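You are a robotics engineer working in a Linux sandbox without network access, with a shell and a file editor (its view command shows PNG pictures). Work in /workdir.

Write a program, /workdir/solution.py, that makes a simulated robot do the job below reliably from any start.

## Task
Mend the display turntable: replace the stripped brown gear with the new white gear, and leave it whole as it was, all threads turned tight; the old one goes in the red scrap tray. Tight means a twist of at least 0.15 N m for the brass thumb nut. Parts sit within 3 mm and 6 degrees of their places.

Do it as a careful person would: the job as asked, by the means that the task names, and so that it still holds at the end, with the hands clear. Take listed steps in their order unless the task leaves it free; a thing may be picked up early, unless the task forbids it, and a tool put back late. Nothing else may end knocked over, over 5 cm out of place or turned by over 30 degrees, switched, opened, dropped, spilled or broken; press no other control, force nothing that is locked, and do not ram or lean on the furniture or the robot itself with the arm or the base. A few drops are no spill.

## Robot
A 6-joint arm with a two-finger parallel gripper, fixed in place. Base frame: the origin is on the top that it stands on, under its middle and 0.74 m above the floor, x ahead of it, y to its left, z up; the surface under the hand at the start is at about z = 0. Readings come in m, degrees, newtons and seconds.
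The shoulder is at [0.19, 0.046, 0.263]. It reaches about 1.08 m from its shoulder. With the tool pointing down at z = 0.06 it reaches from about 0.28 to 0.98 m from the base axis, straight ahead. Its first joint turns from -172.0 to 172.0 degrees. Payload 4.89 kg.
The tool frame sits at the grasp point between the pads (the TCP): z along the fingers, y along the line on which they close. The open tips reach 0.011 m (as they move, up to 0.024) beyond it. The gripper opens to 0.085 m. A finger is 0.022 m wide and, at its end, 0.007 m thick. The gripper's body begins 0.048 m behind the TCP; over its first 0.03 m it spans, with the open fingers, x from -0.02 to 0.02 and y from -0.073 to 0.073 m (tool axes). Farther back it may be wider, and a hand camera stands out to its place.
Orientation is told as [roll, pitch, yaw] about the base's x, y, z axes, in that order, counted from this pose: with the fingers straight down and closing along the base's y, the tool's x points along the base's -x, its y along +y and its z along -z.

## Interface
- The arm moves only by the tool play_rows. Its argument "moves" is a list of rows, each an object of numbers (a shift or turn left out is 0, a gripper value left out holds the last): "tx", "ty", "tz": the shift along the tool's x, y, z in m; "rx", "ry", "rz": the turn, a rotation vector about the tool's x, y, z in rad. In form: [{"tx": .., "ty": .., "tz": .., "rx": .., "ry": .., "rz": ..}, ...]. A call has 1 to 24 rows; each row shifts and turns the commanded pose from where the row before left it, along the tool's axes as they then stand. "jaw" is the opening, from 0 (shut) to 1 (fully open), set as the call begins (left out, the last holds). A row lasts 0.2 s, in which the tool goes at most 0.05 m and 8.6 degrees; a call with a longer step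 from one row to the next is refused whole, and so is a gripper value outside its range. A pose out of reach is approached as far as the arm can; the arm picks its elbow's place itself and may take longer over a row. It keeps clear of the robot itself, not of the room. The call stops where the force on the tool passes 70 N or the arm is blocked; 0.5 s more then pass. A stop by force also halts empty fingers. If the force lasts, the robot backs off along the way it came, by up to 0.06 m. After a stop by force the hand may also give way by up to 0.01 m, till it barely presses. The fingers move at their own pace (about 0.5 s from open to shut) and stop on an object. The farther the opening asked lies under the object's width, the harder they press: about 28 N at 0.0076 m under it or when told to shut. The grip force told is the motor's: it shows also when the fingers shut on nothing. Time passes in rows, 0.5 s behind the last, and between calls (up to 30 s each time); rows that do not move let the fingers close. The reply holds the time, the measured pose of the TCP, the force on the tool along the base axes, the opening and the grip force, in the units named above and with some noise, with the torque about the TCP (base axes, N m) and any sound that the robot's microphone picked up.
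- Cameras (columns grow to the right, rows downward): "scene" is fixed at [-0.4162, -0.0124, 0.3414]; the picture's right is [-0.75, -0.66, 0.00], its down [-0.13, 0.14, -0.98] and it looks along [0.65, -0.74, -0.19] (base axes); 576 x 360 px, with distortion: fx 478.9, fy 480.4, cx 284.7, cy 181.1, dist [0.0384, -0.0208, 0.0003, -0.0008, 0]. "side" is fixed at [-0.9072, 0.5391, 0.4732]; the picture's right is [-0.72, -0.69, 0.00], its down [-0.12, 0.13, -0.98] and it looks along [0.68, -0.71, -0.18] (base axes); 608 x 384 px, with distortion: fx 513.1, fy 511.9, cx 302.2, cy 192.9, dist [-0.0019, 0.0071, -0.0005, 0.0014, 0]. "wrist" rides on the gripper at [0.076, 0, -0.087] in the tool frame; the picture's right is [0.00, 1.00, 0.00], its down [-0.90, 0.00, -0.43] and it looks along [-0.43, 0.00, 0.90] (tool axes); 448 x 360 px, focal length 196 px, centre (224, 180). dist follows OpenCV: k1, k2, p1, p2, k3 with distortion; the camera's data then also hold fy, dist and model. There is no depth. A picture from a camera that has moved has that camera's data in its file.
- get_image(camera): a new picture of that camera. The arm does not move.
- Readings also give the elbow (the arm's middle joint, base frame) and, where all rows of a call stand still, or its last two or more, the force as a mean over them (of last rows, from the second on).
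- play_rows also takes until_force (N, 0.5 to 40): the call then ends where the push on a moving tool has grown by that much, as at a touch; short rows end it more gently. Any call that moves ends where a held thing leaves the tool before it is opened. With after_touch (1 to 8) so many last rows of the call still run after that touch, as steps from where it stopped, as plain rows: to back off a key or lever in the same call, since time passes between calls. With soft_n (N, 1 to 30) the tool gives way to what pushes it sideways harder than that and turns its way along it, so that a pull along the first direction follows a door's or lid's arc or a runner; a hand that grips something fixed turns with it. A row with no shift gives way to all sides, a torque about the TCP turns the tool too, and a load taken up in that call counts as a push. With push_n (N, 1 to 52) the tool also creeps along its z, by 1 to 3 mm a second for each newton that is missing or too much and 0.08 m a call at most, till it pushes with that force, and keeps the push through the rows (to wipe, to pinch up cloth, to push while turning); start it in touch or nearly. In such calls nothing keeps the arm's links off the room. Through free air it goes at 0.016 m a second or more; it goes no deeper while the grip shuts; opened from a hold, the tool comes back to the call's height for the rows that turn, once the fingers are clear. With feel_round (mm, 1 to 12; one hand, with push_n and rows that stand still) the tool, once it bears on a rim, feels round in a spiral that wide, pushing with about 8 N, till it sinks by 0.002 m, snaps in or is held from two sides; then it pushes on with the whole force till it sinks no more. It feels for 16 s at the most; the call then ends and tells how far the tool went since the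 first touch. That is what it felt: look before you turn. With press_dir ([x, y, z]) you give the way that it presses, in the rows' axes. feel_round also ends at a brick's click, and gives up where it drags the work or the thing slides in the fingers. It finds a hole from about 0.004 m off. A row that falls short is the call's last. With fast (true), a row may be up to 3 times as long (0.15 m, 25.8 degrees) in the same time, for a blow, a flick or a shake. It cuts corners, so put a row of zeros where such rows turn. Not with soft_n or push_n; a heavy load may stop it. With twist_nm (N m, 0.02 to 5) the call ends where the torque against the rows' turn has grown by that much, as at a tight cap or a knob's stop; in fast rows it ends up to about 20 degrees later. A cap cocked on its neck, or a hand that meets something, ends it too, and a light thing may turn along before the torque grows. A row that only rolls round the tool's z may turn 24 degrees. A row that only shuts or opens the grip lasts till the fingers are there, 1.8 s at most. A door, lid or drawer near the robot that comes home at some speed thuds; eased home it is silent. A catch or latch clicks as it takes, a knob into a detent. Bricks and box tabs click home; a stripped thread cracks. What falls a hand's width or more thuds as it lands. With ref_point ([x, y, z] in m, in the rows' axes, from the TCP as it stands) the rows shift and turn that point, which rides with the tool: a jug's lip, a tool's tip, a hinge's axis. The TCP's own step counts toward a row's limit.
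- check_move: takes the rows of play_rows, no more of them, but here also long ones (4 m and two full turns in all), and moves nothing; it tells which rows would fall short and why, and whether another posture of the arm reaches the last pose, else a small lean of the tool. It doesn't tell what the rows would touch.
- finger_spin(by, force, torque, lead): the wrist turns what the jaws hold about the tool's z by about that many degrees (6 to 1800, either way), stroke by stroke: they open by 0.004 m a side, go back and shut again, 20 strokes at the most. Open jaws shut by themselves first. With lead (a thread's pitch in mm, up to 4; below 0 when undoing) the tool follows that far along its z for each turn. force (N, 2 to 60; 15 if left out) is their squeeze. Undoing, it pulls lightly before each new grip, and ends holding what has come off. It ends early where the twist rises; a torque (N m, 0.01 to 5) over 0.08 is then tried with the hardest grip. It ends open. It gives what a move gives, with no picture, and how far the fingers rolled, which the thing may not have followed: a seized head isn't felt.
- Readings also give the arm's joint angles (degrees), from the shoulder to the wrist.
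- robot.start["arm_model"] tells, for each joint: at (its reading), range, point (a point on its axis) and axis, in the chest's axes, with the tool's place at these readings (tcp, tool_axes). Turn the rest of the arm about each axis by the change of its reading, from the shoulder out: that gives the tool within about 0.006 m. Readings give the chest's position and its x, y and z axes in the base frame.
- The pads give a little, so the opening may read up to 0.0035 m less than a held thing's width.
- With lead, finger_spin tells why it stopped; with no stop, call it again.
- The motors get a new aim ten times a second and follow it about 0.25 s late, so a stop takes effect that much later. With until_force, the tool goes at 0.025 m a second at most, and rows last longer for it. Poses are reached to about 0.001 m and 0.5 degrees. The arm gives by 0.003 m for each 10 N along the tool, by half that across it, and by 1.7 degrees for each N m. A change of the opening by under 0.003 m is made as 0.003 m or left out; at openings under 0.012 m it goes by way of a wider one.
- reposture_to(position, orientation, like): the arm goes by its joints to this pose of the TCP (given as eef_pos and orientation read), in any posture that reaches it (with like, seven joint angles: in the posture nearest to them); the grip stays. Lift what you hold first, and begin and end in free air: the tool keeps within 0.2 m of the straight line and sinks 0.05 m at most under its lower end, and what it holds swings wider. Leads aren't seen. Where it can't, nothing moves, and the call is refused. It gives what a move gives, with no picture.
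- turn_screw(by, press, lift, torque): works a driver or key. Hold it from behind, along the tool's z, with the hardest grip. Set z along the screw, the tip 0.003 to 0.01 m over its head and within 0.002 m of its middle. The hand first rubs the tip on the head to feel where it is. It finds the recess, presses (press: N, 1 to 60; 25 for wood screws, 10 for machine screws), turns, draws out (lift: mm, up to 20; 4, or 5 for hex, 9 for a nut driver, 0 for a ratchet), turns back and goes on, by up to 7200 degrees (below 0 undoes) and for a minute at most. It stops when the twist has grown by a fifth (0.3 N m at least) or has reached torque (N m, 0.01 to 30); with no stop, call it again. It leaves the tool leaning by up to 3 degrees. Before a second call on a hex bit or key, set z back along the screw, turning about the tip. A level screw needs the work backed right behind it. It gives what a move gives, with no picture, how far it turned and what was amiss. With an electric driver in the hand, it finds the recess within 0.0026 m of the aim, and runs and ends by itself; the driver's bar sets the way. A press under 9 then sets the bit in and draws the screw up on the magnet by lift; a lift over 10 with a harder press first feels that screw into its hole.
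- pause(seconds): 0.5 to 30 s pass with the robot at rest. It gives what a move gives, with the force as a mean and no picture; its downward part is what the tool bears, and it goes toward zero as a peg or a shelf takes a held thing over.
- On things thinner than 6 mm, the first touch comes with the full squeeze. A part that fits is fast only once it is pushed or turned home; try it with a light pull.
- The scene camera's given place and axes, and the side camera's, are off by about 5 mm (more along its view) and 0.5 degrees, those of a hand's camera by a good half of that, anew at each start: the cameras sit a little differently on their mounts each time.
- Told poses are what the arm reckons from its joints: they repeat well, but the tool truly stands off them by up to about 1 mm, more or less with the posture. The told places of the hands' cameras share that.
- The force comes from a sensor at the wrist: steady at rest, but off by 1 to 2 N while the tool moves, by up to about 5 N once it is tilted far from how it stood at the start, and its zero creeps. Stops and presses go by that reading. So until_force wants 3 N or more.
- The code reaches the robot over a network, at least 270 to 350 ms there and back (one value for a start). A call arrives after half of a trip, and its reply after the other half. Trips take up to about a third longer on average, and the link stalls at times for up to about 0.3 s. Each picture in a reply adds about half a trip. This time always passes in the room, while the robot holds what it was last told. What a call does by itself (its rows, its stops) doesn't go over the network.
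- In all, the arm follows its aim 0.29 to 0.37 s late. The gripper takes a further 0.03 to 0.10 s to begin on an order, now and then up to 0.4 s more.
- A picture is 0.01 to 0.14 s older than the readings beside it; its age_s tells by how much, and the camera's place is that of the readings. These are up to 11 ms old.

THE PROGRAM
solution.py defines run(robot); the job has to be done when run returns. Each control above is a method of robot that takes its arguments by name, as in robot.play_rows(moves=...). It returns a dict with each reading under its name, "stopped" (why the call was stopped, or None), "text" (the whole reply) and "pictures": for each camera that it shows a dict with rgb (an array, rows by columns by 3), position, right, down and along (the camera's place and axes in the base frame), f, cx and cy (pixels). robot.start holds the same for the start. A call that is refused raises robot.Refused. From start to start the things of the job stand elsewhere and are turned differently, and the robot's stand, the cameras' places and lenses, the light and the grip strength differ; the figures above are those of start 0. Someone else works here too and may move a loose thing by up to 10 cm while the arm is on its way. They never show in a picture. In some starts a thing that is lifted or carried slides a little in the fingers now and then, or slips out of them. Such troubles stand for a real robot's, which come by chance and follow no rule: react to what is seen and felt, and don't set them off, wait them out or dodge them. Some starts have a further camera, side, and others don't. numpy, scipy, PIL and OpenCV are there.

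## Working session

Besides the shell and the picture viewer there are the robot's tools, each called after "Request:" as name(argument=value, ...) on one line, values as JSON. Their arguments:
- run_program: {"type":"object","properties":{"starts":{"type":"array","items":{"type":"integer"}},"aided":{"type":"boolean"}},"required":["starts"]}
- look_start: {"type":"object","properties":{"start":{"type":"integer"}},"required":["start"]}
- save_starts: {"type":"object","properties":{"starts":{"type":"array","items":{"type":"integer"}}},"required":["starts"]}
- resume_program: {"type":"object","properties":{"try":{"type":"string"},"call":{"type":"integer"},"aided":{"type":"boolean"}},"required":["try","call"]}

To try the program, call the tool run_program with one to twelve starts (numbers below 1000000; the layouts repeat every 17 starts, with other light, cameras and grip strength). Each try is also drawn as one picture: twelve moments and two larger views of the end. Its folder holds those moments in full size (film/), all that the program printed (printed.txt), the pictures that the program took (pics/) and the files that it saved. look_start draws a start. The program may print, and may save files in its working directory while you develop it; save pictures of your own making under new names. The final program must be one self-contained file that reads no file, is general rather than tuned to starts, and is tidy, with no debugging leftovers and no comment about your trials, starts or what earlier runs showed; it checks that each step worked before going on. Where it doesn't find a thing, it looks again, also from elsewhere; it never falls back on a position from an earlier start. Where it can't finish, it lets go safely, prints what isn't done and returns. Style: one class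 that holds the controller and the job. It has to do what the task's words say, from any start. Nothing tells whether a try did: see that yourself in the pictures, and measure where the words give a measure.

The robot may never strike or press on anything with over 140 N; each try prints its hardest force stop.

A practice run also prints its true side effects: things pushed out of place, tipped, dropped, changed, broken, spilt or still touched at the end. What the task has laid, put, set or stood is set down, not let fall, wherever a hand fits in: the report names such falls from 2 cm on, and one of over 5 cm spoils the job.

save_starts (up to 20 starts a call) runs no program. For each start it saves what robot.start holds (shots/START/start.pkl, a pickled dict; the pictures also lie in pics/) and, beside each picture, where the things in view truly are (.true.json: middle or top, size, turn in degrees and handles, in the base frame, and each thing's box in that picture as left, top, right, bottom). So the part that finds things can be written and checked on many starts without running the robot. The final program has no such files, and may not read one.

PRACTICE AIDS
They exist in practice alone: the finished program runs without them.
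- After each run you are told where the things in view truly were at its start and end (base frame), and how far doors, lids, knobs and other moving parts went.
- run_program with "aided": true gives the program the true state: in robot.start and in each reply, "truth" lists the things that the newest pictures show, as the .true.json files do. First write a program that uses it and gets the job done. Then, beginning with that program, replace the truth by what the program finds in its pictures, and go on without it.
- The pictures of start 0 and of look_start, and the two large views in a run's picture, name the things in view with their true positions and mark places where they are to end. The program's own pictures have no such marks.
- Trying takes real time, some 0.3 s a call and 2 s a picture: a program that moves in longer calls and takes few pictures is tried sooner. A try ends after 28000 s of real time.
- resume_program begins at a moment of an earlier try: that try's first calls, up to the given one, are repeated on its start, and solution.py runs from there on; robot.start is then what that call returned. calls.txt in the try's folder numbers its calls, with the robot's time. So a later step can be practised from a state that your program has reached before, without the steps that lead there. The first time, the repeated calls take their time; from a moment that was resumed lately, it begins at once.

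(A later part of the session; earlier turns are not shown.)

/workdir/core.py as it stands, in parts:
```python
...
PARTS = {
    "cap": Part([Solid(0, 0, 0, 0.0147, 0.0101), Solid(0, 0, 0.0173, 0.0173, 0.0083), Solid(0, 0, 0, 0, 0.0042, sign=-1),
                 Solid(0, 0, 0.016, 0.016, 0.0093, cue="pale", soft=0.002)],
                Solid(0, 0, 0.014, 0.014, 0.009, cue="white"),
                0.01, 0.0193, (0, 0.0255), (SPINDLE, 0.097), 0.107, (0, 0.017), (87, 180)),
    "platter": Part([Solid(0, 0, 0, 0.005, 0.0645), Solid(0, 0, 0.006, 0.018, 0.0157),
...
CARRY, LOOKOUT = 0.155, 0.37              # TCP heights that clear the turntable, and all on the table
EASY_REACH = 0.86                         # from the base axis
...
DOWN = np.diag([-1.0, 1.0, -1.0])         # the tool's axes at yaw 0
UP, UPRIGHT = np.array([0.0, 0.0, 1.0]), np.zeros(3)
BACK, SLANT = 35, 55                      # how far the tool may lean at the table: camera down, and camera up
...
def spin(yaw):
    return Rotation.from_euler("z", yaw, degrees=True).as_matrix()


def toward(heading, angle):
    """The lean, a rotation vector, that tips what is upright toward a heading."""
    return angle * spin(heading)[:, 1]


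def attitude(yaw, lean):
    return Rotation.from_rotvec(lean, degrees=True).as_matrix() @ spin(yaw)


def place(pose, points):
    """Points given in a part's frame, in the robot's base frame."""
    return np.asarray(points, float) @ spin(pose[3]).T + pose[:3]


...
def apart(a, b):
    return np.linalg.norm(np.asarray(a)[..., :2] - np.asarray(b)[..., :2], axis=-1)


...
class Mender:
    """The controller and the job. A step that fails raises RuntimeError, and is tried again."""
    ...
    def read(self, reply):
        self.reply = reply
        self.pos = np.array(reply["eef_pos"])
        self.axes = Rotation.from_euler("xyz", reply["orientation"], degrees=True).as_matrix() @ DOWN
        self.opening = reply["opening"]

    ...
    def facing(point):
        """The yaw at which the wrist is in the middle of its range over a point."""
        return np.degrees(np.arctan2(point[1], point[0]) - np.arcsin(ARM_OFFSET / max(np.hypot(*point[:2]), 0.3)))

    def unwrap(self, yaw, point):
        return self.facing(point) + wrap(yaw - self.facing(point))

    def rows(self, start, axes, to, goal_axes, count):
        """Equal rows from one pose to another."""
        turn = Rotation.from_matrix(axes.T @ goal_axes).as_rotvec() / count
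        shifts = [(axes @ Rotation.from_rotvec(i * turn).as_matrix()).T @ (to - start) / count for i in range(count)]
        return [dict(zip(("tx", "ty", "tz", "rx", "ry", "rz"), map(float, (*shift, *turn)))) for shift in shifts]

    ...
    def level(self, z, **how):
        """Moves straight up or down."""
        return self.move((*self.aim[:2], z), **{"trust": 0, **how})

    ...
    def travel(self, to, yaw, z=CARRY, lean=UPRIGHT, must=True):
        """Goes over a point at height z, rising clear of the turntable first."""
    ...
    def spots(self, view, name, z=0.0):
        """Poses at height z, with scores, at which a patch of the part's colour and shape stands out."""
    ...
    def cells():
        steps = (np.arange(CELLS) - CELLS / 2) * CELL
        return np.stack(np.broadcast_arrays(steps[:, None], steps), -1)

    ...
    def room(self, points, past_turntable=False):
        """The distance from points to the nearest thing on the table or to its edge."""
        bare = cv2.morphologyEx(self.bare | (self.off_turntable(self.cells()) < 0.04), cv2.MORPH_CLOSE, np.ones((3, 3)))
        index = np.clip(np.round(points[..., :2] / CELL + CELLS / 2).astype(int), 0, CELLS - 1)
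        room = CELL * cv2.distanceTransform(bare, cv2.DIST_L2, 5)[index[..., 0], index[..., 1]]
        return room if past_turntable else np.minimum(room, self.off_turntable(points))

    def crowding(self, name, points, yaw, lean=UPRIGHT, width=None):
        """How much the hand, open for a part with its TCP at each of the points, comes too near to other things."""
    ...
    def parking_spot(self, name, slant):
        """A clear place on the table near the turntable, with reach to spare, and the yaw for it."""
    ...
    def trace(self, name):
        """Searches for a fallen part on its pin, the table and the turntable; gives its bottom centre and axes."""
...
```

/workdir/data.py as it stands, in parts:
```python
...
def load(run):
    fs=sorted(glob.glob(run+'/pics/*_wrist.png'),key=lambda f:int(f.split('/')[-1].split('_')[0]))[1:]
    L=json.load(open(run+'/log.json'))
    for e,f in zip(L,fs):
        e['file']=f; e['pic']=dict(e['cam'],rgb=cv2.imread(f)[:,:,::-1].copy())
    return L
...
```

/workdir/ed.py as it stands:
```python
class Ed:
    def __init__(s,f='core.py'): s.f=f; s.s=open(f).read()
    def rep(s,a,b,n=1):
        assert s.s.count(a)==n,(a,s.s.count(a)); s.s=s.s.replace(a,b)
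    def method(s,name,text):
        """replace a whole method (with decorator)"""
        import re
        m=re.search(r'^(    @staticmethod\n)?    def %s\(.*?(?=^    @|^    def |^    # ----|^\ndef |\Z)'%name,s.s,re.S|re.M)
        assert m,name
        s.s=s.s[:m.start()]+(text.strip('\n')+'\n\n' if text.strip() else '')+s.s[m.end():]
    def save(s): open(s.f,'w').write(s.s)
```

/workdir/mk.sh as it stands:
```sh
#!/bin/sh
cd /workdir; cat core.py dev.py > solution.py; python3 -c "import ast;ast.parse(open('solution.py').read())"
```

View /workdir/tmp/m.png

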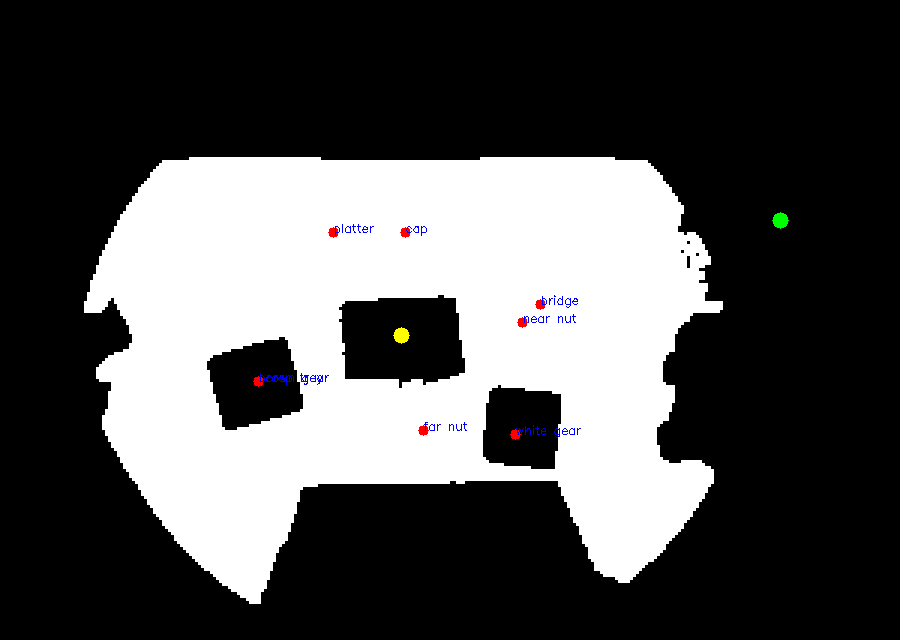

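```bash
cd /workdir && grep -n "check_move" runs/022_start48/calls.txt | sed -n 1,60p | cut -c1-160 | tail -32; python3 - <<'EOF'
import json,glob,re,numpy as np,core
from core import *
for d in sorted(glob.glob('runs/02[012]_start*')):
    try: L=json.load(open(d+'/log.json'))
    except Exception as e: continue
    t=open(d+'/trace.txt').read().split('\n')
    out=[]; name=None; spots={}
    for i,l in enumerate(t):
        m=re.search(r'> parking_spot ([a-z ]+) (\S+)',l)
        if m:
            name=m.group(1); t0=float(l.split()[0])
            if '=' in t[i+1]:
                v=eval(t[i+1].split('=')[1]); spots[name]=np.array([*v[0],0,v[1]])
                z=[x for x in t[i+1:i+8] if 'until_force' in x]
                z=float(z[0].split('}')[1].split()[2]) if z else np.nan
                gaps=[min(apart(place(spots[name],(x,0,0)),place(p,(y,0,0))) for x in PARTS[name].spine for y in PARTS[o].spine)-PARTS[name].size-PARTS[o].size for o,p in spots.items() if o!=name]
                out.append('%s dz%.0f g%.0f w%.0f'%(name[:3],(z-PARTS[name].grip[1])*1000,1000*min(gaps+[.999]),float(t[i+2].split()[0])-t0))
    print(d[5:],' | '.join(out))
EOF
```

```text
4:4 6.3 s check_move
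32:32 51.5 s check_move
48:48 79.0 s check_move
119:119 250.2 s check_move
244:244 511.9 s check_move
245:245 512.2 s check_move
246:246 512.6 s check_move
247:247 512.9 s check_move
248:248 513.3 s check_move
249:249 513.6 s check_move
250:250 514.0 s check_move
251:251 514.3 s check_move
266:266 542.6 s check_move
267:267 543.0 s check_move
268:268 543.3 s check_move
269:269 543.6 s check_move
270:270 544.0 s check_move
271:271 544.3 s check_move
272:272 544.7 s check_move
273:273 545.0 s check_move
274:274 545.4 s check_move
275:275 545.8 s check_move
276:276 546.1 s check_move
277:277 546.4 s check_move
278:278 546.8 s check_move
279:279 547.1 s check_move
280:280 547.5 s check_move
281:281 547.8 s check_move
282:282 548.2 s check_move
283:283 548.5 s check_move
284:284 548.9 s check_move
302:302 584.0 s check_move
020_start32 cap dz0 g999 w0 | pla dz0 g276 w0 | nea dz1 g44 w0 | far dz0 g46 w0 | bri dz1 g49 w0
020_start36 cap dz0 g999 w0 | pla dz1 g165 w0 | nea dz0 g41 w0 | far dz0 g44 w0 | bri dz-0 g41 w0
020_start37 cap dz0 g999 w0 | pla dz-0 g267 w0 | nea dz0 g157 w0 | far dz0 g235 w0 | bri dz0 g49 w0 | bri dz-1 g49 w0
020_start38 cap dz0 g999 w0 | pla dz-0 g45 w0 | nea dz0 g52 w0 | far dz0 g72 w0 | bri dz-0 g84 w0
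020_start39 cap dz0 g999 w0 | pla dz1 g45 w0 | nea dz0 g52 w0 | far dz0 g41 w0 | bri dz0 g132 w0
020_start40 cap dz-0 g999 w0 | pla dz0 g54 w0 | nea dz0 g52 w0 | far dz1 g44 w0 | bri dz1 g109 w0
020_start41 cap dz-0 g999 w0 | pla dz-0 g53 w0 | nea dz-0 g44 w0 | far dz0 g102 w0 | bri dz-0 g136 w0
020_start42 cap dz-0 g999 w0 | pla dz0 g53 w0 | nea dz0 g51 w0 | far dz0 g41 w0 | bri dz-0 g46 w0
021_start36 cap dz0 g999 w2 | pla dz8 g165 w2 | nea dz0 g41 w3 | far dz0 g49 w3 | bri dz0 g47 w4
021_start40 cap dz-0 g999 w3 | pla dz-0 g54 w3 | nea dz0 g52 w4 | far dz-0 g44 w3 | bri dz1 g109 w3
021_start41 cap dz5 g999 w2 | pla dz0 g53 w4 | nea dz0 g44 w3 | far dz14 g232 w4 | bri dz1 g175 w4 | whi dz-0 g95 w3
021_start43 cap dz-0 g999 w2 | pla dz7 g49 w4 | nea dz0 g53 w3 | far dz0 g41 w4 | bri dz-1 g40 w6
021_start44 cap dz-0 g999 w2 | pla dz1 g281 w2 | nea dz1 g58 w3 | far dz0 g143 w3 | bri dz-1 g37 w6
021_start45 cap dz-0 g999 w2 | pla dz0 g46 w3 | nea dz0 g39 w5 | far dz-0 g46 w6 | bri dz0 g36 w5
022_start36 cap dz-0 g999 w2 | pla dz0 g165 w2 | nea dz0 g41 w3 | far dz0 g49 w3 | bri dz-1 g47 w3
022_start46 cap dz0 g999 w2 | pla dz1 g150 w2 | nea dz-0 g44 w3 | far dz0 g41 w3 | bri dz0 g41 w3
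022_start47 cap dz0 g999 w2 | pla dz0 g275 w2 | nea dz0 g41 w3 | far dz-0 g137 w3 | bri dz-1 g55 w3
022_start48 cap dz0 g999 w2 | pla dz-1 g45 w3 | nea dz-0 g223 w3 | far dz1 g218 w5 | bri dz14 g4 w9
022_start49 cap dz0 g999 w2 | pla dz0 g276 w2 | nea dz0 g44 w4 | far dz8 g46 w8 | bri dz1 g43 w7
022_start50 cap dz0 g999 w2 | pla dz1 g49 w3 | nea dz-1 g52 w3 | far dz0 g41 w3 | bri dz1 g37 w8
022_start51 cap dz0 g999 w2 | pla dz0 g205 w3 | nea dz0 g44 w4 | far dz0 g41 w3 | bri dz1 g55 w8
022_start52 cap dz0 g999 w2 | pla dz0 g52 w3 | nea dz-0 g93 w3 | far dz0 g39 w3 | bri dz0 g41 w4
```

```bash
cd /workdir && cat > tmp/e23.py <<'EOF'
import sys; sys.path.insert(0,'/workdir')
from ed import Ed
e=Ed()
e.method('parking_spot','''    def parking_spot(self, name, slant):
        """A clear place on the table near the turntable, with reach to spare, and the yaw for it."""
        part = PARTS[name]
        grid = self.cells()[::3, ::3].reshape(-1, 2)
        grid = grid[apart(grid, self.base) < 0.45]
        way = np.linspace(self.base[:2], grid, 6)[2:]
        yaws = [self.unwrap(self.base[3], self.base)]
        if slant or len(part.spine) > 1:
            yaws = self.facing(self.base) + np.array([0, 45, -45, 90, -90])
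        costs = []
        for yaw in yaws:
            spine = grid + np.outer(part.spine, spin(yaw)[:2, 0])[:, None]
            lacks = [0.1 - self.room(grid), part.size + 0.04 - self.room(spine).min(0),
                     0.085 - self.room(way, past_turntable=True).min(0)]
            for other, pose in self.loose.items():
                if other != name:
                    gaps = [apart(spine, place(pose, (x, 0, 0))).min(0) for x in PARTS[other].spine]
                    lacks.append(part.size + PARTS[other].size + 0.04 - np.min(gaps, 0))
            for angle in (slant, -BACK) if slant else ():
                lacks.append(self.crowding(name, np.c_[grid, np.full(len(grid), 0.022)], yaw, toward(yaw, angle)))
            lacks, stretch = np.maximum(lacks, 0), np.maximum(np.hypot(*grid.T) + 0.05 - EASY_REACH, 0)
            costs.append(apart(grid, self.base) + (10 * lacks + 1000 * lacks ** 2).sum(0) + 3 * stretch)
        costs = np.array(costs)
        for _ in range(120):
            which, cell = np.unravel_index(costs.argmin(), costs.shape)
            spot, yaw = grid[cell], yaws[which]
            round_it = [(*(spot + (0.03 if slant else 0.06) * spin(angle)[:2, 0]), 0.02) for angle in range(0, 360, 90)]
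            if all(self.reaches([(*spot, CARRY), *round_it], yaw, toward(yaw, angle))
                   for angle in ((slant, -BACK) if slant else (0,))):
                return spot, yaw
            costs[which if slant else ..., apart(grid, spot) < 0.035] = np.inf
        raise RuntimeError(f"no room to lay the {name} down")
''')
e.save()
EOF
cp core.py tmp/core_old.py; python3 tmp/e23.py; cat > park_test.py <<'EOF'
import json,glob,sys,importlib.util,numpy as np,cv2,time
def load(p):
    s=importlib.util.spec_from_file_location('c',p); m=importlib.util.module_from_spec(s); s.loader.exec_module(m); return m
mods=[load('tmp/core_old.py'),load('core.py')]
for d in sorted(glob.glob('runs/02[012]_start*')):
    L=json.load(open(d+'/log.json')); 
    e=[l for l in L if 'hover' in l['tag']][0]
    row=[]
    for c in mods:
        m=c.Mender.__new__(c.Mender); m.bare=np.uint8(cv2.imread(d+'/bare.png',0)>0); m.base=np.array(e['base']); m.fitted=[]
        m.loose={k:np.array(v) for k,v in e['loose'].items()}
        n=[0]
        def reaches(pts,yaw,lean=None):
            n[0]+=1
            return all(c.Mender.facing(p)>-111 and 0.33<np.hypot(*p[:2])<0.96 for p in pts)
        m.reaches=reaches; out=[]
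        for name in ['cap','platter','near nut','far nut','bridge']:
            n[0]=0; t=time.time()
            s,y=m.parking_spot(name,0); p=np.array([*s,0,y]); P=c.PARTS
            g=min(min(c.apart(c.place(p,(x,0,0)),c.place(q,(y_,0,0))) for x in P[name].spine for y_ in P[o].spine)-P[name].size-P[o].size for o,q in m.loose.items()) if m.loose else 1
            r=min(m.room(c.place(p,(x,0,0))) for x in P[name].spine)-P[name].size
            m.loose[name]=p; out.append((g,r,n[0],np.hypot(*s),time.time()-t,y-m.facing(p)))
        o=np.array(out); row.append('gap %3.0f room %3.0f n %2d r %.2f t %.1f dy %4.0f'%(o[:,0].min()*1000,o[:,1].min()*1000,o[:,2].max(),o[:,3].max(),o[:,4].max(),o[-1,5]))
    print(d[5:],' || '.join(row))
EOF
python3 park_test.py
```

```text
020_start32 gap  37 room  40 n 15 r 0.82 t 0.2 dy   73 || gap  43 room  40 n 17 r 0.79 t 0.6 dy   18
020_start36 gap  41 room  40 n  1 r 0.81 t 0.2 dy   51 || gap  40 room  40 n  1 r 0.81 t 0.6 dy   63
020_start37 gap  17 room  42 n 20 r 0.81 t 0.2 dy    1 || gap  35 room  22 n 26 r 0.81 t 0.6 dy   27
020_start38 gap  43 room  42 n  9 r 0.88 t 0.2 dy    5 || gap  43 room  42 n  1 r 0.82 t 0.6 dy   60
020_start39 gap  31 room  41 n 29 r 0.70 t 0.2 dy  -55 || gap  30 room  14 n 31 r 0.70 t 0.6 dy  -41
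020_start40 gap  41 room  46 n 27 r 0.87 t 0.2 dy  -14 || gap  36 room  46 n 22 r 0.84 t 0.5 dy   20
020_start41 gap  39 room  40 n 12 r 0.85 t 0.2 dy   37 || gap  41 room  40 n  4 r 0.82 t 0.5 dy   82
020_start42 gap  44 room  44 n  1 r 0.80 t 0.2 dy   32 || gap  44 room  44 n  1 r 0.80 t 0.5 dy   24
021_start36 gap  41 room  40 n  1 r 0.81 t 0.2 dy   51 || gap  40 room  40 n  1 r 0.81 t 0.6 dy   63
021_start40 gap  39 room  30 n  6 r 0.79 t 0.2 dy  -27 || gap  31 room  34 n  6 r 0.76 t 0.6 dy   36
021_start41 gap  39 room  40 n 14 r 0.85 t 0.2 dy   37 || gap  41 room  41 n  4 r 0.82 t 0.6 dy  -53
021_start43 gap  45 room  45 n  3 r 0.71 t 0.2 dy   29 || gap  47 room  45 n  4 r 0.71 t 0.6 dy   21
021_start44 gap  40 room  50 n 11 r 0.86 t 0.2 dy   25 || gap  36 room  42 n  7 r 0.80 t 0.6 dy  -62
021_start45 gap  38 room  21 n 13 r 0.75 t 0.2 dy   24 || gap  39 room  53 n  6 r 0.75 t 0.6 dy   68
022_start36 gap  41 room  40 n  1 r 0.81 t 0.2 dy   51 || gap  40 room  40 n  1 r 0.81 t 0.6 dy   63
022_start46 gap  41 room  43 n  1 r 0.77 t 0.2 dy   36 || gap  39 room  43 n  1 r 0.80 t 0.6 dy   63
022_start47 gap  41 room  41 n  1 r 0.77 t 0.2 dy   62 || gap  41 room  41 n  1 r 0.77 t 0.6 dy   20
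022_start48 gap  41 room  40 n  4 r 0.81 t 0.2 dy  -10 || gap  41 room  40 n 16 r 0.81 t 0.6 dy  -13
022_start49 gap  43 room  42 n 14 r 0.84 t 0.2 dy   71 || gap  37 room  42 n 15 r 0.82 t 0.6 dy   60
022_start50 gap  37 room  53 n 14 r 0.81 t 0.2 dy   -2 || gap  41 room  53 n  4 r 0.76 t 0.6 dy  107
022_start51 gap  41 room  42 n 20 r 0.88 t 0.2 dy  -28 || gap  41 room  42 n  7 r 0.81 t 0.5 dy   53
022_start52 gap  39 room  45 n  4 r 0.76 t 0.2 dy  -28 || gap  39 room  46 n  1 r 0.78 t 0.6 dy   19
```

```bash
cd /workdir && cat core.py > solution.py && cat >> solution.py <<'EOF'

def run(robot):
    import re
    m=Mender(robot); m.level(0.37,must=False); m.travel((0.3,-0.55),-86,0.155)
    why={}
    for x in np.arange(-0.08,0.33,0.04):
        row=''
        for y in np.arange(-0.92,-0.2,0.04):
            pts=[(x,y,CARRY),(x,y,0.02)]
            poses=[(m.aim,m.aim_axes)]+[(np.array(p),attitude(-86,UPRIGHT)@DOWN) for p in pts]
            t=robot.check_move(moves=[m.rows(*a,*b,1)[0] for a,b in zip(poses,poses[1:])])['text']
            if 'short by' in t:
                k=re.sub(r'[-\d.]+ (m|degrees)','',t)[:150]; row+=why.setdefault(k,chr(97+len(why)))
            else: row+='.'
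        print('%5.2f'%x,row)
    for k,v in why.items(): print(v,k)
EOF
```

```text
(no output)
```

Request:
run_program(starts=[48], aided=true)

```text
start 48: the program ran to its end; ended at 73 s after 200 calls; force stops 0; side effects: none; picture: runs/023_start48/film.png
truly, at the start (base frame, m): turntable base middle [0.193, -0.631, 0.054], turned -86.0 degrees; large blue gear middle [0.192, -0.615, 0.053], turned -86.0 degrees; new white gear middle [0.357, -0.44, 0.014], turned 122.0 degrees; red gear bridge middle [0.193, -0.631, 0.061], turned -86.0 degrees; turntable platter middle [0.192, -0.615, 0.087], turned -86.0 degrees; brass thumb nut middle [0.188, -0.557, 0.066], turned -86.0 degrees; brass thumb nut middle [0.198, -0.705, 0.066], turned -86.0 degrees; white spindle cap middle [0.192, -0.615, 0.106], turned -86.0 degrees; stripped brown gear middle [0.197, -0.665, 0.039], turned -86.0 degrees; red scrap tray top [0.268, -0.869, 0.004], turned -75.0 degrees; blue t-shirt middle [0.287, -0.092, 0.046], its own corners (two of the hem, then the upper outer ends) [[0.293, -0.065, 0.046], [0.195, -0.104, 0.001], [0.272, -0.067, 0.001], [0.353, -0.208, 0.001]], the middle of its top edge [0.277, -0.123, 0.008], 12% lying open; blue spares tray middle [0.339, -0.434, 0.006], turned -96.0 degrees; turntable leaflet middle [0.53, -0.587, 0.133], turned -89.0 degrees
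truly, at the end (base frame, m): turntable base middle [0.193, -0.631, 0.054], turned -86.0 degrees; large blue gear middle [0.192, -0.615, 0.053], turned -86.0 degrees; new white gear middle [0.357, -0.44, 0.014], turned 122.0 degrees; red gear bridge middle [0.193, -0.631, 0.061], turned -86.0 degrees; turntable platter middle [0.192, -0.615, 0.087], turned -86.0 degrees; brass thumb nut middle [0.188, -0.557, 0.066], turned -86.0 degrees; brass thumb nut middle [0.198, -0.705, 0.066], turned -86.0 degrees; white spindle cap middle [0.192, -0.615, 0.106], turned -86.0 degrees; stripped brown gear middle [0.197, -0.665, 0.039], turned -86.0 degrees; red scrap tray top [0.268, -0.869, 0.004], turned -75.0 degrees; blue spares tray middle [0.339, -0.434, 0.006], turned -96.0 degrees; turntable leaflet middle [0.53, -0.587, 0.133], turned -89.0 degrees; red scrap tray middle [0.268, -0.869, 0.011], turned -75.0 degrees
-0.08 a......bbccccddddd
-0.04 e.......bbcccccddd
 0.00 e........bbfcccccd
 0.04 e..........gfccccf
 0.08 e.............ccff
 0.12 e................f
 0.16 e................f
 0.20 a................f
 0.24 a.................
 0.28 a.................
 0.32 a.................
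a would fall short: row 1, 2 (row 1: joint 3 at its end (1 is at the shoulder); short by  and ; no clear posture reaches the last pose from here; it doe
b would fall short: row 1, 2 (row 1: the arm would meet the robot's body; short by  and ; another posture of the arm reaches the last pose)
c would fall short: row 1, 2 (row 1: the arm would meet the robot's body; short by  and ; no clear posture reaches the last pose from here; it does with
d would fall short: row 1, 2 (row 1: the arm would meet the robot's body; short by  and ; no clear posture reaches the last pose from here)
e would fall short: row 1 (row 1: joint 3 at its end (1 is at the shoulder); short by  and ; another posture of the arm reaches the last pose)
f would fall short: row 2 (row 2: the arm would meet the robot's body; short by  and ; no clear posture reaches the last pose from here; it does with th
g would fall short: row 2 (row 2: the arm would meet the robot's body; short by  and ; another posture of the arm reaches the last pose)
```

```bash
cd /workdir && sed -i 's/c.Mender.facing(p)>-111 and 0.33<np.hypot(\*p\[:2\])<0.96/c.Mender.facing(p)>-107.5-max(0,np.hypot(*p[:2])-0.52)*36 and 0.3<np.hypot(*p[:2])<0.92/' park_test.py && python3 park_test.py
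```

```text
020_start32 gap  37 room  40 n 15 r 0.82 t 0.2 dy   73 || gap  43 room  40 n 17 r 0.79 t 0.5 dy   18
020_start36 gap  41 room  40 n  1 r 0.81 t 0.2 dy   51 || gap  40 room  40 n  1 r 0.81 t 0.5 dy   63
020_start37 gap  38 room  42 n 21 r 0.81 t 0.2 dy    4 || gap  35 room  22 n 26 r 0.81 t 0.6 dy   27
020_start38 gap  25 room  42 n 10 r 0.79 t 0.2 dy   14 || gap  43 room  42 n  1 r 0.82 t 0.6 dy   60
020_start39 gap  28 room  41 n 20 r 0.78 t 0.2 dy  -49 || gap  40 room  43 n 19 r 0.78 t 0.6 dy   66
020_start40 gap  49 room  40 n 24 r 0.72 t 0.2 dy  -71 || gap  49 room  40 n 13 r 0.81 t 0.5 dy  105
020_start41 gap  19 room  40 n 20 r 0.82 t 0.2 dy   37 || gap  39 room  29 n 30 r 0.82 t 0.5 dy  -15
020_start42 gap  44 room  44 n  1 r 0.80 t 0.2 dy   32 || gap  44 room  44 n  1 r 0.80 t 0.5 dy   24
021_start36 gap  41 room  40 n  1 r 0.81 t 0.2 dy   51 || gap  40 room  40 n  1 r 0.81 t 0.5 dy   63
021_start40 gap  40 room  38 n  3 r 0.78 t 0.2 dy  -13 || gap  41 room  38 n  2 r 0.78 t 0.5 dy   20
021_start41 gap  19 room  40 n 21 r 0.82 t 0.2 dy   38 || gap  29 room  33 n 28 r 0.85 t 0.5 dy   -2
021_start43 gap  41 room  34 n 23 r 0.76 t 0.2 dy   -6 || gap  42 room  49 n 18 r 0.79 t 0.5 dy   21
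021_start44 gap  33 room  40 n 14 r 0.80 t 0.2 dy    2 || gap  46 room  40 n  6 r 0.81 t 0.5 dy  -40
021_start45 gap  -3 room  56 n 15 r 0.73 t 0.2 dy   25 || gap  38 room  48 n 13 r 0.73 t 0.4 dy   29
022_start36 gap  41 room  40 n  1 r 0.81 t 0.2 dy   51 || gap  40 room  40 n  1 r 0.81 t 0.5 dy   63
022_start46 gap  41 room  43 n  1 r 0.77 t 0.2 dy   36 || gap  39 room  43 n  1 r 0.80 t 0.6 dy   63
022_start47 gap  41 room  41 n  1 r 0.77 t 0.2 dy   62 || gap  41 room  41 n  1 r 0.77 t 0.5 dy   20
022_start48 gap  41 room  40 n  4 r 0.81 t 0.2 dy  -10 || gap  45 room  45 n 19 r 0.75 t 0.6 dy  -13
022_start49 gap  43 room  42 n 14 r 0.84 t 0.2 dy   71 || gap  37 room  42 n 15 r 0.82 t 0.6 dy   60
022_start50 gap  37 room  53 n 14 r 0.81 t 0.2 dy   -2 || gap  41 room  53 n  4 r 0.76 t 0.6 dy  107
022_start51 gap  33 room  24 n 26 r 0.81 t 0.2 dy  -47 || gap  41 room  31 n 26 r 0.81 t 0.6 dy   47
022_start52 gap  39 room  45 n  4 r 0.76 t 0.2 dy  -28 || gap  39 room  46 n  1 r 0.78 t 0.5 dy   19
```

```bash
cd /workdir && ./mk.sh && cp core.py tmp/core_024.py
```

```text
(no output)
```

Request:
run_program(starts=[36,48,46,47,49,50,51,52])

```text
start 36: the program ran to its end; ended at 1219 s after 550 calls; force stops 0; side effects: none; picture: runs/024_start36/film.png
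truly, at the start (base frame, m): turntable base middle [0.294, -0.689, 0.054], turned -49.0 degrees; large blue gear middle [0.283, -0.677, 0.053], turned -49.0 degrees; new white gear middle [0.303, -0.389, 0.014], turned -37.0 degrees; red gear bridge middle [0.294, -0.689, 0.061], turned -49.0 degrees; turntable platter middle [0.283, -0.677, 0.087], turned -49.0 degrees; brass thumb nut middle [0.245, -0.634, 0.066], turned -49.0 degrees; brass thumb nut middle [0.342, -0.745, 0.066], turned -49.0 degrees; white spindle cap middle [0.283, -0.677, 0.106], turned -49.0 degrees; stripped brown gear middle [0.318, -0.714, 0.039], turned -49.0 degrees; red scrap tray top [0.343, -0.909, 0.004], turned -100.0 degrees; blue spares tray middle [0.331, -0.381, 0.006], turned -122.0 degrees; turntable leaflet middle [0.535, -0.661, 0.133], turned -90.0 degrees; blue t-shirt middle [0.287, -0.092, 0.046], its own corners (two of the hem, then the upper outer ends) [[0.293, -0.065, 0.046], [0.195, -0.104, 0.001], [0.272, -0.066, 0.001], [0.353, -0.207, 0.001]], the middle of its top edge [0.277, -0.123, 0.008], 12% lying open
truly, at the end (base frame, m): turntable base middle [0.292, -0.687, 0.054], turned -49.0 degrees; large blue gear middle [0.282, -0.675, 0.053], turned -48.0 degrees; new white gear middle [0.315, -0.713, 0.039], turned -32.0 degrees; red gear bridge middle [0.291, -0.687, 0.061], turned -49.0 degrees; turntable platter middle [0.282, -0.675, 0.087], turned -49.0 degrees; brass thumb nut middle [0.243, -0.631, 0.066], turned -57.0 degrees; brass thumb nut middle [0.341, -0.743, 0.066], turned -77.0 degrees; white spindle cap middle [0.282, -0.675, 0.106], turned -48.0 degrees; stripped brown gear middle [0.338, -0.881, 0.014], turned 9.0 degrees; red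 scrap tray top [0.343, -0.909, 0.004], turned -100.0 degrees; red scrap tray middle [0.343, -0.909, 0.011], turned -100.0 degrees; turntable leaflet middle [0.535, -0.661, 0.133], turned -90.0 degrees; yellow duster middle [0.243, -1.176, 0.016], its own corners [[0.289, -1.143, 0.001], [0.353, -1.229, 0.001], [0.149, -1.136, 0.005], [0.131, -1.103, 0.011]], 24% lying open
The far nut bears a twist of 0.22 N m.
The near nut bears a twist of 0.22 N m.
The turntable is mended.
finished t=1218

start 48: the program ran to its end; ended at 1308 s after 594 calls; force stops 0; side effects: none; picture: runs/024_start48/film.png
truly, at the start (base frame, m): turntable base middle [0.193, -0.631, 0.054], turned -86.0 degrees; large blue gear middle [0.192, -0.615, 0.053], turned -86.0 degrees; new white gear middle [0.357, -0.44, 0.014], turned 122.0 degrees; red gear bridge middle [0.193, -0.631, 0.061], turned -86.0 degrees; turntable platter middle [0.192, -0.615, 0.087], turned -86.0 degrees; brass thumb nut middle [0.188, -0.557, 0.066], turned -86.0 degrees; brass thumb nut middle [0.198, -0.705, 0.066], turned -86.0 degrees; white spindle cap middle [0.192, -0.615, 0.106], turned -86.0 degrees; stripped brown gear middle [0.197, -0.665, 0.039], turned -86.0 degrees; red scrap tray top [0.268, -0.869, 0.004], turned -75.0 degrees; blue t-shirt middle [0.287, -0.092, 0.046], its own corners (two of the hem, then the upper outer ends) [[0.293, -0.065, 0.046], [0.195, -0.104, 0.001], [0.272, -0.067, 0.001], [0.353, -0.208, 0.001]], the middle of its top edge [0.277, -0.123, 0.008], 12% lying open; blue spares tray middle [0.339, -0.434, 0.006], turned -96.0 degrees; turntable leaflet middle [0.53, -0.587, 0.133], turned -89.0 degrees
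truly, at the end (base frame, m): turntable base middle [0.191, -0.63, 0.054], turned -86.0 degrees; large blue gear middle [0.19, -0.614, 0.053], turned -86.0 degrees; new white gear middle [0.194, -0.664, 0.039], turned -29.0 degrees; red gear bridge middle [0.191, -0.63, 0.061], turned -86.0 degrees; turntable platter middle [0.19, -0.614, 0.087], turned -86.0 degrees; brass thumb nut middle [0.196, -0.704, 0.066], turned -95.0 degrees; white spindle cap middle [0.19, -0.614, 0.106], turned -87.0 degrees; stripped brown gear middle [0.269, -0.868, 0.014], turned -70.0 degrees; red scrap tray top [0.268, -0.869, 0.004], turned -75.0 degrees; red scrap tray middle [0.268, -0.869, 0.011], turned -75.0 degrees; turntable leaflet middle [0.53, -0.587, 0.133], turned -89.0 degrees; yellow duster middle [0.243, -1.176, 0.016], its own corners [[0.288, -1.143, 0.001], [0.353, -1.23, 0.001], [0.149, -1.136, 0.005], [0.131, -1.103, 0.011]], 24% lying open
The far nut bears a twist of 0.22 N m.
The near nut bears a twist of 0.22 N m.
The turntable is mended.
finished t=1308

start 46: the program ran to its end; ended at 1368 s after 679 calls; force stops 0; side effects: none; picture: runs/024_start46/film.png
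truly, at the start (base frame, m): turntable base middle [0.331, -0.676, 0.054], turned -61.0 degrees; large blue gear middle [0.323, -0.662, 0.053], turned -61.0 degrees; new white gear middle [0.298, -0.373, 0.014], turned -111.0 degrees; red gear bridge middle [0.331, -0.676, 0.061], turned -61.0 degrees; turntable platter middle [0.323, -0.662, 0.087], turned -61.0 degrees; brass thumb nut middle [0.295, -0.611, 0.066], turned -61.0 degrees; brass thumb nut middle [0.367, -0.741, 0.066], turned -61.0 degrees; white spindle cap middle [0.323, -0.662, 0.106], turned -61.0 degrees; stripped brown gear middle [0.349, -0.705, 0.039], turned -61.0 degrees; red scrap tray top [0.278, -0.921, 0.004], turned -91.0 degrees; blue spares tray middle [0.328, -0.384, 0.006], turned -64.0 degrees; turntable leaflet middle [0.571, -0.686, 0.133], turned -90.0 degrees
truly, at the end (base frame, m): turntable base middle [0.33, -0.677, 0.054], turned -61.0 degrees; large blue gear middle [0.322, -0.663, 0.053], turned -61.0 degrees; new white gear middle [0.347, -0.707, 0.039], turned -103.0 degrees; red gear bridge middle [0.33, -0.677, 0.061], turned -61.0 degrees; turntable platter middle [0.149, -0.599, 0.009], turned -62.0 degrees; brass thumb nut middle [0.367, -0.741, 0.066], turned -56.0 degrees; brass thumb nut middle [0.111, -0.625, 0.012], turned -64.0 degrees; white spindle cap middle [0.17, -0.744, 0.009], turned -61.0 degrees; stripped brown gear middle [0.274, -0.898, 0.014], turned 6.0 degrees; red scrap tray top [0.278, -0.921, 0.004], turned -91.0 degrees; red scrap tray middle [0.278, -0.921, 0.011], turned -91.0 degrees; yellow duster middle [0.243, -1.176, 0.016], its own corners [[0.288, -1.143, 0.001], [0.353, -1.23, 0.001], [0.149, -1.136, 0.005], [0.131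, -1.103, 0.011]], 24% lying open; turntable leaflet middle [0.571, -0.686, 0.133], turned -90.0 degrees
The far nut bears a twist of 0.22 N m.
t=1038 put_on near nut Trouble: the near nut is not where it was.
[near nut q0.04 z13 tilt95 true[]] [near nut q-0.03 z18 tilt85 true[]] [near nut q0.11 z2 tilt49 true[]] t=1119 put_on near nut Trouble: the near nut lies out of reach.
[near nut q0.02 z17 tilt95 true[]] [near nut q0.10 z4 tilt49 true[]] t=1198 put_on near nut Trouble: the near nut lies out of reach.
[near nut q0.02 z15 tilt95 true[]] [near nut q-0.03 z18 tilt85 true[]] [near nut q0.14 z2 tilt49 true[]] t=1300 put_on near nut Trouble: the near nut lies out of reach.
[near nut q0.02 z18 tilt95 true[]] [near nut q0.10 z2 tilt49 true[]] t=1362 put_on near nut Trouble: the near nut lies out of reach.
Not done: put the near nut on; put the platter on; put the cap on; see that the brown gear is in the scrap tray.
finished t=1368

start 47: the program ran to its end; ended at 1271 s after 567 calls; force stops 0; side effects: none; picture: runs/024_start47/film.png
truly, at the start (base frame, m): turntable base middle [0.652, 0.206, 0.054], turned 42.0 degrees; large blue gear middle [0.64, 0.195, 0.053], turned 42.0 degrees; new white gear middle [0.351, 0.353, 0.014], turned 142.0 degrees; red gear bridge middle [0.652, 0.206, 0.061], turned 42.0 degrees; turntable platter middle [0.64, 0.195, 0.087], turned 42.0 degrees; brass thumb nut middle [0.597, 0.157, 0.066], turned 42.0 degrees; brass thumb nut middle [0.707, 0.255, 0.066], turned 42.0 degrees; white spindle cap middle [0.64, 0.195, 0.106], turned 42.0 degrees; stripped brown gear middle [0.677, 0.23, 0.039], turned 42.0 degrees; red scrap tray top [0.873, 0.302, 0.004], turned -12.0 degrees; blue spares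 tray middle [0.342, 0.315, 0.006], turned 27.0 degrees; turntable leaflet middle [0.545, 0.519, 0.133], turned 1.0 degrees; blue t-shirt middle [0.042, 0.287, 0.046], its own corners (two of the hem, then the upper outer ends) [[0.015, 0.293, 0.046], [0.054, 0.195, 0.001], [0.017, 0.272, 0.001], [0.158, 0.353, 0.001]], the middle of its top edge [0.073, 0.277, 0.008], 12% lying open
truly, at the end (base frame, m): turntable base middle [0.65, 0.207, 0.054], turned 41.0 degrees; large blue gear middle [0.638, 0.196, 0.053], turned 41.0 degrees; new white gear middle [0.676, 0.229, 0.039], turned -137.0 degrees; red gear bridge middle [0.649, 0.207, 0.061], turned 41.0 degrees; turntable platter middle [0.638, 0.196, 0.087], turned 41.0 degrees; brass thumb nut middle [0.594, 0.158, 0.066], turned 13.0 degrees; brass thumb nut middle [0.706, 0.256, 0.066], turned 27.0 degrees; white spindle cap middle [0.638, 0.196, 0.106], turned 41.0 degrees; stripped brown gear middle [0.873, 0.304, 0.014], turned -23.0 degrees; red scrap tray top [0.873, 0.302, 0.004], turned -12.0 degrees; red scrap tray middle [0.873, 0.302, 0.011], turned -12.0 degrees; yellow duster middle [1.126, 0.242, 0.016], its own corners [[1.093, 0.288, 0.001], [1.18, 0.352, 0.001], [1.086, 0.148, 0.005], [1.054, 0.13, 0.011]], 24% lying open; turntable leaflet middle [0.545, 0.519, 0.133], turned 1.0 degrees
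t=637 put_on bridge Trouble: the bridge is not where it was.
[bridge q0.15 z2 tilt0 true[]] The far nut bears a twist of 0.24 N m.
The near nut bears a twist of 0.28 N m.
The turntable is mended.
finished t=1270

start 49: the program ran to its end; ended at 1336 s after 598 calls; force stops 0; side effects: none; picture: runs/024_start49/film.png
truly, at the start (base frame, m): turntable base middle [0.209, -0.512, 0.054], turned -30.0 degrees; large blue gear middle [0.195, -0.503, 0.053], turned -30.0 degrees; new white gear middle [0.333, -0.217, 0.014], turned 133.0 degrees; red gear bridge middle [0.209, -0.512, 0.061], turned -30.0 degrees; turntable platter middle [0.195, -0.503, 0.087], turned -30.0 degrees; brass thumb nut middle [0.145, -0.474, 0.066], turned -30.0 degrees; brass thumb nut middle [0.273, -0.549, 0.066], turned -30.0 degrees; white spindle cap middle [0.195, -0.503, 0.106], turned -30.0 degrees; stripped brown gear middle [0.24, -0.528, 0.039], turned -30.0 degrees; red scrap tray top [0.27, -0.72, 0.004], turned -94.0 degrees; blue spares tray middle [0.303, -0.194, 0.006], turned -113.0 degrees; blue t-shirt middle [0.287, 0.058, 0.046], its own corners (two of the hem, then the upper outer ends) [[0.293, 0.085, 0.046], [0.195, 0.046, 0.001], [0.272, 0.084, 0.001], [0.353, -0.057, 0.001]], the middle of its top edge [0.277, 0.027, 0.008], 12% lying open
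truly, at the end (base frame, m): turntable base middle [0.208, -0.508, 0.054], turned -31.0 degrees; large blue gear middle [0.194, -0.5, 0.053], turned -30.0 degrees; new white gear middle [0.238, -0.525, 0.039], turned 132.0 degrees; red gear bridge middle [0.207, -0.507, 0.061], turned -30.0 degrees; turntable platter middle [0.194, -0.499, 0.087], turned -31.0 degrees; brass thumb nut middle [0.144, -0.47, 0.066], turned -57.0 degrees; brass thumb nut middle [0.272, -0.545, 0.066], turned -54.0 degrees; white spindle cap middle [0.194, -0.5, 0.106], turned -30.0 degrees; stripped brown gear middle [0.271, -0.718, 0.014], turned 7.0 degrees; red scrap tray top [0.27, -0.72, 0.004], turned -94.0 degrees; red scrap tray middle [0.27, -0.72, 0.011], turned -94.0 degrees; turntable leaflet middle [0.537, -0.527, 0.133], turned -80.0 degrees; yellow duster middle [0.243, -1.026, 0.016], its own corners [[0.289, -0.993, 0.001], [0.353, -1.079, 0.001], [0.149, -0.986, 0.005], [0.131, -0.953, 0.011]], 24% lying open
t=628 put_on white gear Trouble: the white gear slipped out of the fingers.
[white gear q0.33 z2 tilt0 true[]] The far nut bears a twist of 0.22 N m.
The near nut bears a twist of 0.26 N m.
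The turntable is mended.
finished t=1336

start 50: the program ran to its end; ended at 1366 s after 581 calls; force stops 0; side effects: none; picture: runs/024_start50/film.png
truly, at the start (base frame, m): turntable base middle [0.308, -0.521, 0.054], turned -96.0 degrees; large blue gear middle [0.309, -0.505, 0.053], turned -96.0 degrees; new white gear middle [0.273, -0.26, 0.014], turned -126.0 degrees; red gear bridge middle [0.308, -0.521, 0.061], turned -96.0 degrees; turntable platter middle [0.309, -0.505, 0.087], turned -96.0 degrees; brass thumb nut middle [0.315, -0.447, 0.066], turned -96.0 degrees; brass thumb nut middle [0.3, -0.594, 0.066], turned -96.0 degrees; white spindle cap middle [0.309, -0.505, 0.106], turned -96.0 degrees; red scrap tray top [0.341, -0.784, 0.004], turned -75.0 degrees; turntable leaflet middle [0.56, -0.483, 0.133], turned -85.0 degrees; blue spares tray middle [0.295, -0.232, 0.006], turned -82.0 degrees
truly, at the end (base frame, m): turntable base middle [0.309, -0.518, 0.054], turned -96.0 degrees; large blue gear middle [0.311, -0.502, 0.053], turned -96.0 degrees; new white gear middle [0.305, -0.552, 0.039], turned 84.0 degrees; red gear bridge middle [0.309, -0.517, 0.061], turned -96.0 degrees; turntable platter middle [0.31, -0.502, 0.087], turned -96.0 degrees; brass thumb nut middle [0.301, -0.591, 0.066], turned -119.0 degrees; white spindle cap middle [0.311, -0.502, 0.107], turned -96.0 degrees; stripped brown gear middle [0.344, -0.785, 0.014], turned -64.0 degrees; red scrap tray top [0.341, -0.784, 0.004], turned -75.0 degrees; red scrap tray middle [0.341, -0.784, 0.011], turned -75.0 degrees; turntable leaflet middle [0.56, -0.483, 0.133], turned -85.0 degrees; yellow duster middle [0.243, -1.026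, 0.016], its own corners [[0.288, -0.993, 0.001], [0.353, -1.08, 0.001], [0.149, -0.986, 0.005], [0.131, -0.953, 0.011]], 24% lying open
t=671 put_on bridge Trouble: the fingers missed the bridge.
[bridge q0.20 z1 tilt0 true[]] The far nut bears a twist of 0.22 N m.
The near nut bears a twist of 0.26 N m.
The turntable is mended.
finished t=1366

start 51: the program ran to its end; ended at 1322 s after 621 calls; force stops 0; side effects: none; picture: runs/024_start51/film.png
truly, at the start (base frame, m): turntable base middle [0.161, -0.61, 0.054], turned -121.0 degrees; large blue gear middle [0.17, -0.596, 0.053], turned -121.0 degrees; new white gear middle [0.285, -0.42, 0.014], turned -150.0 degrees; red gear bridge middle [0.161, -0.61, 0.061], turned -121.0 degrees; turntable platter middle [0.17, -0.596, 0.087], turned -121.0 degrees; brass thumb nut middle [0.123, -0.673, 0.066], turned -121.0 degrees; white spindle cap middle [0.17, -0.596, 0.106], turned -121.0 degrees; stripped brown gear middle [0.145, -0.64, 0.039], turned -121.0 degrees; red scrap tray top [0.311, -0.934, 0.004], turned -76.0 degrees
truly, at the end (base frame, m): turntable base middle [0.16, -0.606, 0.054], turned -121.0 degrees; large blue gear middle [0.168, -0.592, 0.053], turned -120.0 degrees; new white gear middle [0.142, -0.635, 0.039], turned 99.0 degrees; red gear bridge middle [0.159, -0.605, 0.061], turned -121.0 degrees; turntable platter middle [0.168, -0.593, 0.087], turned -121.0 degrees; brass thumb nut middle [0.121, -0.669, 0.066], turned -128.0 degrees; white spindle cap middle [0.168, -0.592, 0.106], turned -121.0 degrees; stripped brown gear middle [0.306, -0.906, 0.014], turned 7.0 degrees; red scrap tray top [0.311, -0.934, 0.004], turned -76.0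 degrees; red scrap tray middle [0.311, -0.934, 0.011], turned -76.0 degrees; turntable leaflet middle [0.545, -0.662, 0.133], turned -85.0 degrees; yellow duster middle [0.243, -1.176, 0.016], its own corners [[0.289, -1.143, 0.001], [0.353, -1.229, 0.001], [0.149, -1.136, 0.005], [0.131, -1.103, 0.011]], 24% lying open
The far nut bears a twist of 0.24 N m.
t=990 put_on near nut Trouble: the fingers missed the near nut.
[near nut q0.29 z1 tilt0 true[]] The near nut bears a twist of 0.27 N m.
The turntable is mended.
finished t=1322

start 52: the program ran to its end; ended at 1333 s after 557 calls; force stops 0; side effects: none; picture: runs/024_start52/film.png
truly, at the start (base frame, m): turntable base middle [0.287, -0.618, 0.054], turned -132.0 degrees; large blue gear middle [0.297, -0.606, 0.053], turned -132.0 degrees; new white gear middle [0.311, -0.338, 0.014], turned -178.0 degrees; red gear bridge middle [0.287, -0.618, 0.061], turned -132.0 degrees; turntable platter middle [0.297, -0.606, 0.087], turned -132.0 degrees; brass thumb nut middle [0.336, -0.563, 0.066], turned -132.0 degrees; brass thumb nut middle [0.237, -0.673, 0.066], turned -132.0 degrees; white spindle cap middle [0.297, -0.606, 0.106], turned -132.0 degrees; stripped brown gear middle [0.265, -0.645, 0.039], turned -132.0 degrees; red scrap tray top [0.27, -0.87, 0.004], turned -85.0 degrees
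truly, at the end (base frame, m): turntable base middle [0.286, -0.62, 0.054], turned -132.0 degrees; large blue gear middle [0.296, -0.607, 0.053], turned -132.0 degrees; new white gear middle [0.263, -0.645, 0.039], turned 91.0 degrees; red gear bridge middle [0.286, -0.619, 0.061], turned -132.0 degrees; turntable platter middle [0.296, -0.608, 0.087], turned -132.0 degrees; brass thumb nut middle [0.335, -0.565, 0.066], turned -149.0 degrees; brass thumb nut middle [0.236, -0.675, 0.066], turned -143.0 degrees; white spindle cap middle [0.296, -0.608, 0.106], turned -132.0 degrees; stripped brown gear middle [0.271, -0.87, 0.014], turned -86.0 degrees; red scrap tray top [0.27, -0.87, 0.004], turned -85.0 degrees; red scrap tray middle [0.27, -0.87, 0.011], turned -85.0 degrees; turntable leaflet middle [0.521, -0.68, 0.133], turned -91.0 degrees; yellow duster middle [0.243, -1.176, 0.016], its own corners [[0.288, -1.143, 0.001], [0.353, -1.23, 0.001], [0.149, -1.136, 0.005], [0.131, -1.103, 0.011]], 24% lying open
The far nut bears a twist of 0.25 N m.
The near nut bears a twist of 0.23 N m.
The turntable is mended.
finished t=1332
```

```bash
cd /workdir; grep -n "lay_down\|!!!\|look #\|> pick_up\|> take_off\|> put_on" runs/024_start46/trace.txt | cut -c1-150 | sed -n 1,75p
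```

```text
6:    6.5   look #0 lookout/lookouts/survey
18:    9.4   look #1 lookout/survey/attempt
20:   13.4   look #2 lookout/survey/attempt
22:   17.4   look #3 lookout/survey/attempt
25:   21.5   look #4 survey/attempt
28:   23.9   look #5 survey/attempt
31:   28.1   look #6 survey/attempt
34:   32.5   look #7 survey/attempt
73:   32.5  > take_off cap
76:   37.8    look #8 hover/take_off
88:   51.3   > lay_down [ 0.17  -0.745] -60.8234 [0. 0. 0.]
93:   59.6  > take_off platter
97:   64.2    look #9 hover/take_off
109:   80.6   > lay_down [ 0.185 -0.52 ] -60.875 [0. 0. 0.]
114:   88.6  > take_off near nut
118:   92.2    look #10 hover/take_off
187:  254.8   > lay_down [ 0.14  -0.685] -60.8352 [0. 0. 0.]
192:  262.8  > take_off far nut
196:  267.5    look #11 hover/take_off
319:  524.8   > lay_down [ 0.11  -0.625] -60.4461 [0. 0. 0.]
324:  532.5  > take_off bridge
328:  536.5    look #12 hover/take_off
340:  555.4   > lay_down [ 0.095 -0.79 ] -33.6342 [0. 0. 0.]
345:  564.6  > take_off brown gear
349:  568.5    look #13 hover/take_off
361:  585.6     look #14 inspect/find/find_tray
370:  588.8    > lay_down [ 0.2763 -0.8995  0.    ] 5.4264 [0. 0. 0.] 0.004
376:  599.9  > put_on white gear
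377:  599.9   > take_off white gear
378:  599.9   > pick_up white gear
382:  604.8     look #15 inspect/find/pick_up
393:  608.8    look #16 inspect/pick_up/put_on
412:  621.8     look #17 hover/offer
428:  650.0  > put_on bridge
429:  650.0   > take_off bridge
430:  650.0   > pick_up bridge
434:  653.8     look #18 inspect/find/pick_up
448:  656.2    look #19 inspect/pick_up/put_on
469:  672.7     look #20 hover/offer
483:  694.3  > put_on far nut
484:  694.3   > take_off far nut
485:  694.3   > pick_up far nut
489:  698.3     look #21 inspect/find/pick_up
501:  702.3    look #22 inspect/pick_up/put_on
517:  716.0     look #23 hover/offer
608:  971.1  > put_on near nut
609:  971.1   > take_off near nut
610:  971.1   > pick_up near nut
614:  975.0     look #24 inspect/find/pick_up
621:  978.7     look #25 lookout/lookouts/guesses/find
631:  982.8     look #26 lookout/lookouts/guesses/find
638:  987.1     look #27 lookout/lookouts/guesses/find
648:  994.5     look #28 lookout/lookouts/guesses/find
657:  998.6     look #29 lookout/lookouts/guesses/find
665: 1002.7     look #30 lookout/lookouts/guesses/find
672: 1011.1     look #31 lookout/lookouts/guesses/find
678: 1015.1     look #32 lookout/lookouts/guesses/find
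686: 1019.1     look #33 inspect/find/pick_up
692: 1022.9     look #34 lookout/lookouts/guesses/find
701: 1030.3     look #35 lookout/lookouts/guesses/find
708: 1034.4     look #36 inspect/find/pick_up
717: 1038.4    look #37 inspect/pick_up/put_on
724: 1038.4    !!! the near nut is not where it was
731: 1043.3    look #38 leads/trace/retrieve
735: 1046.6    look #39 lookout/leads/trace
739: 1050.6    look #40 lookout/leads/trace
743: 1054.7    look #41 lookout/leads/trace
748: 1062.5    look #42 lookout/lookouts/leads/trace
755: 1069.8    look #43 views_round/trace/retrieve
757: 1071.5    look #44 views_round/trace/retrieve
760: 1074.6    look #45 views_round/trace/retrieve
764: 1082.1    look #46 lookout/lookouts/leads/trace
771: 1090.8    look #47 views_round/trace/retrieve
773: 1094.7    look #48 views_round/trace/retrieve
775: 1098.7    look #49 views_round/trace/retrieve
```

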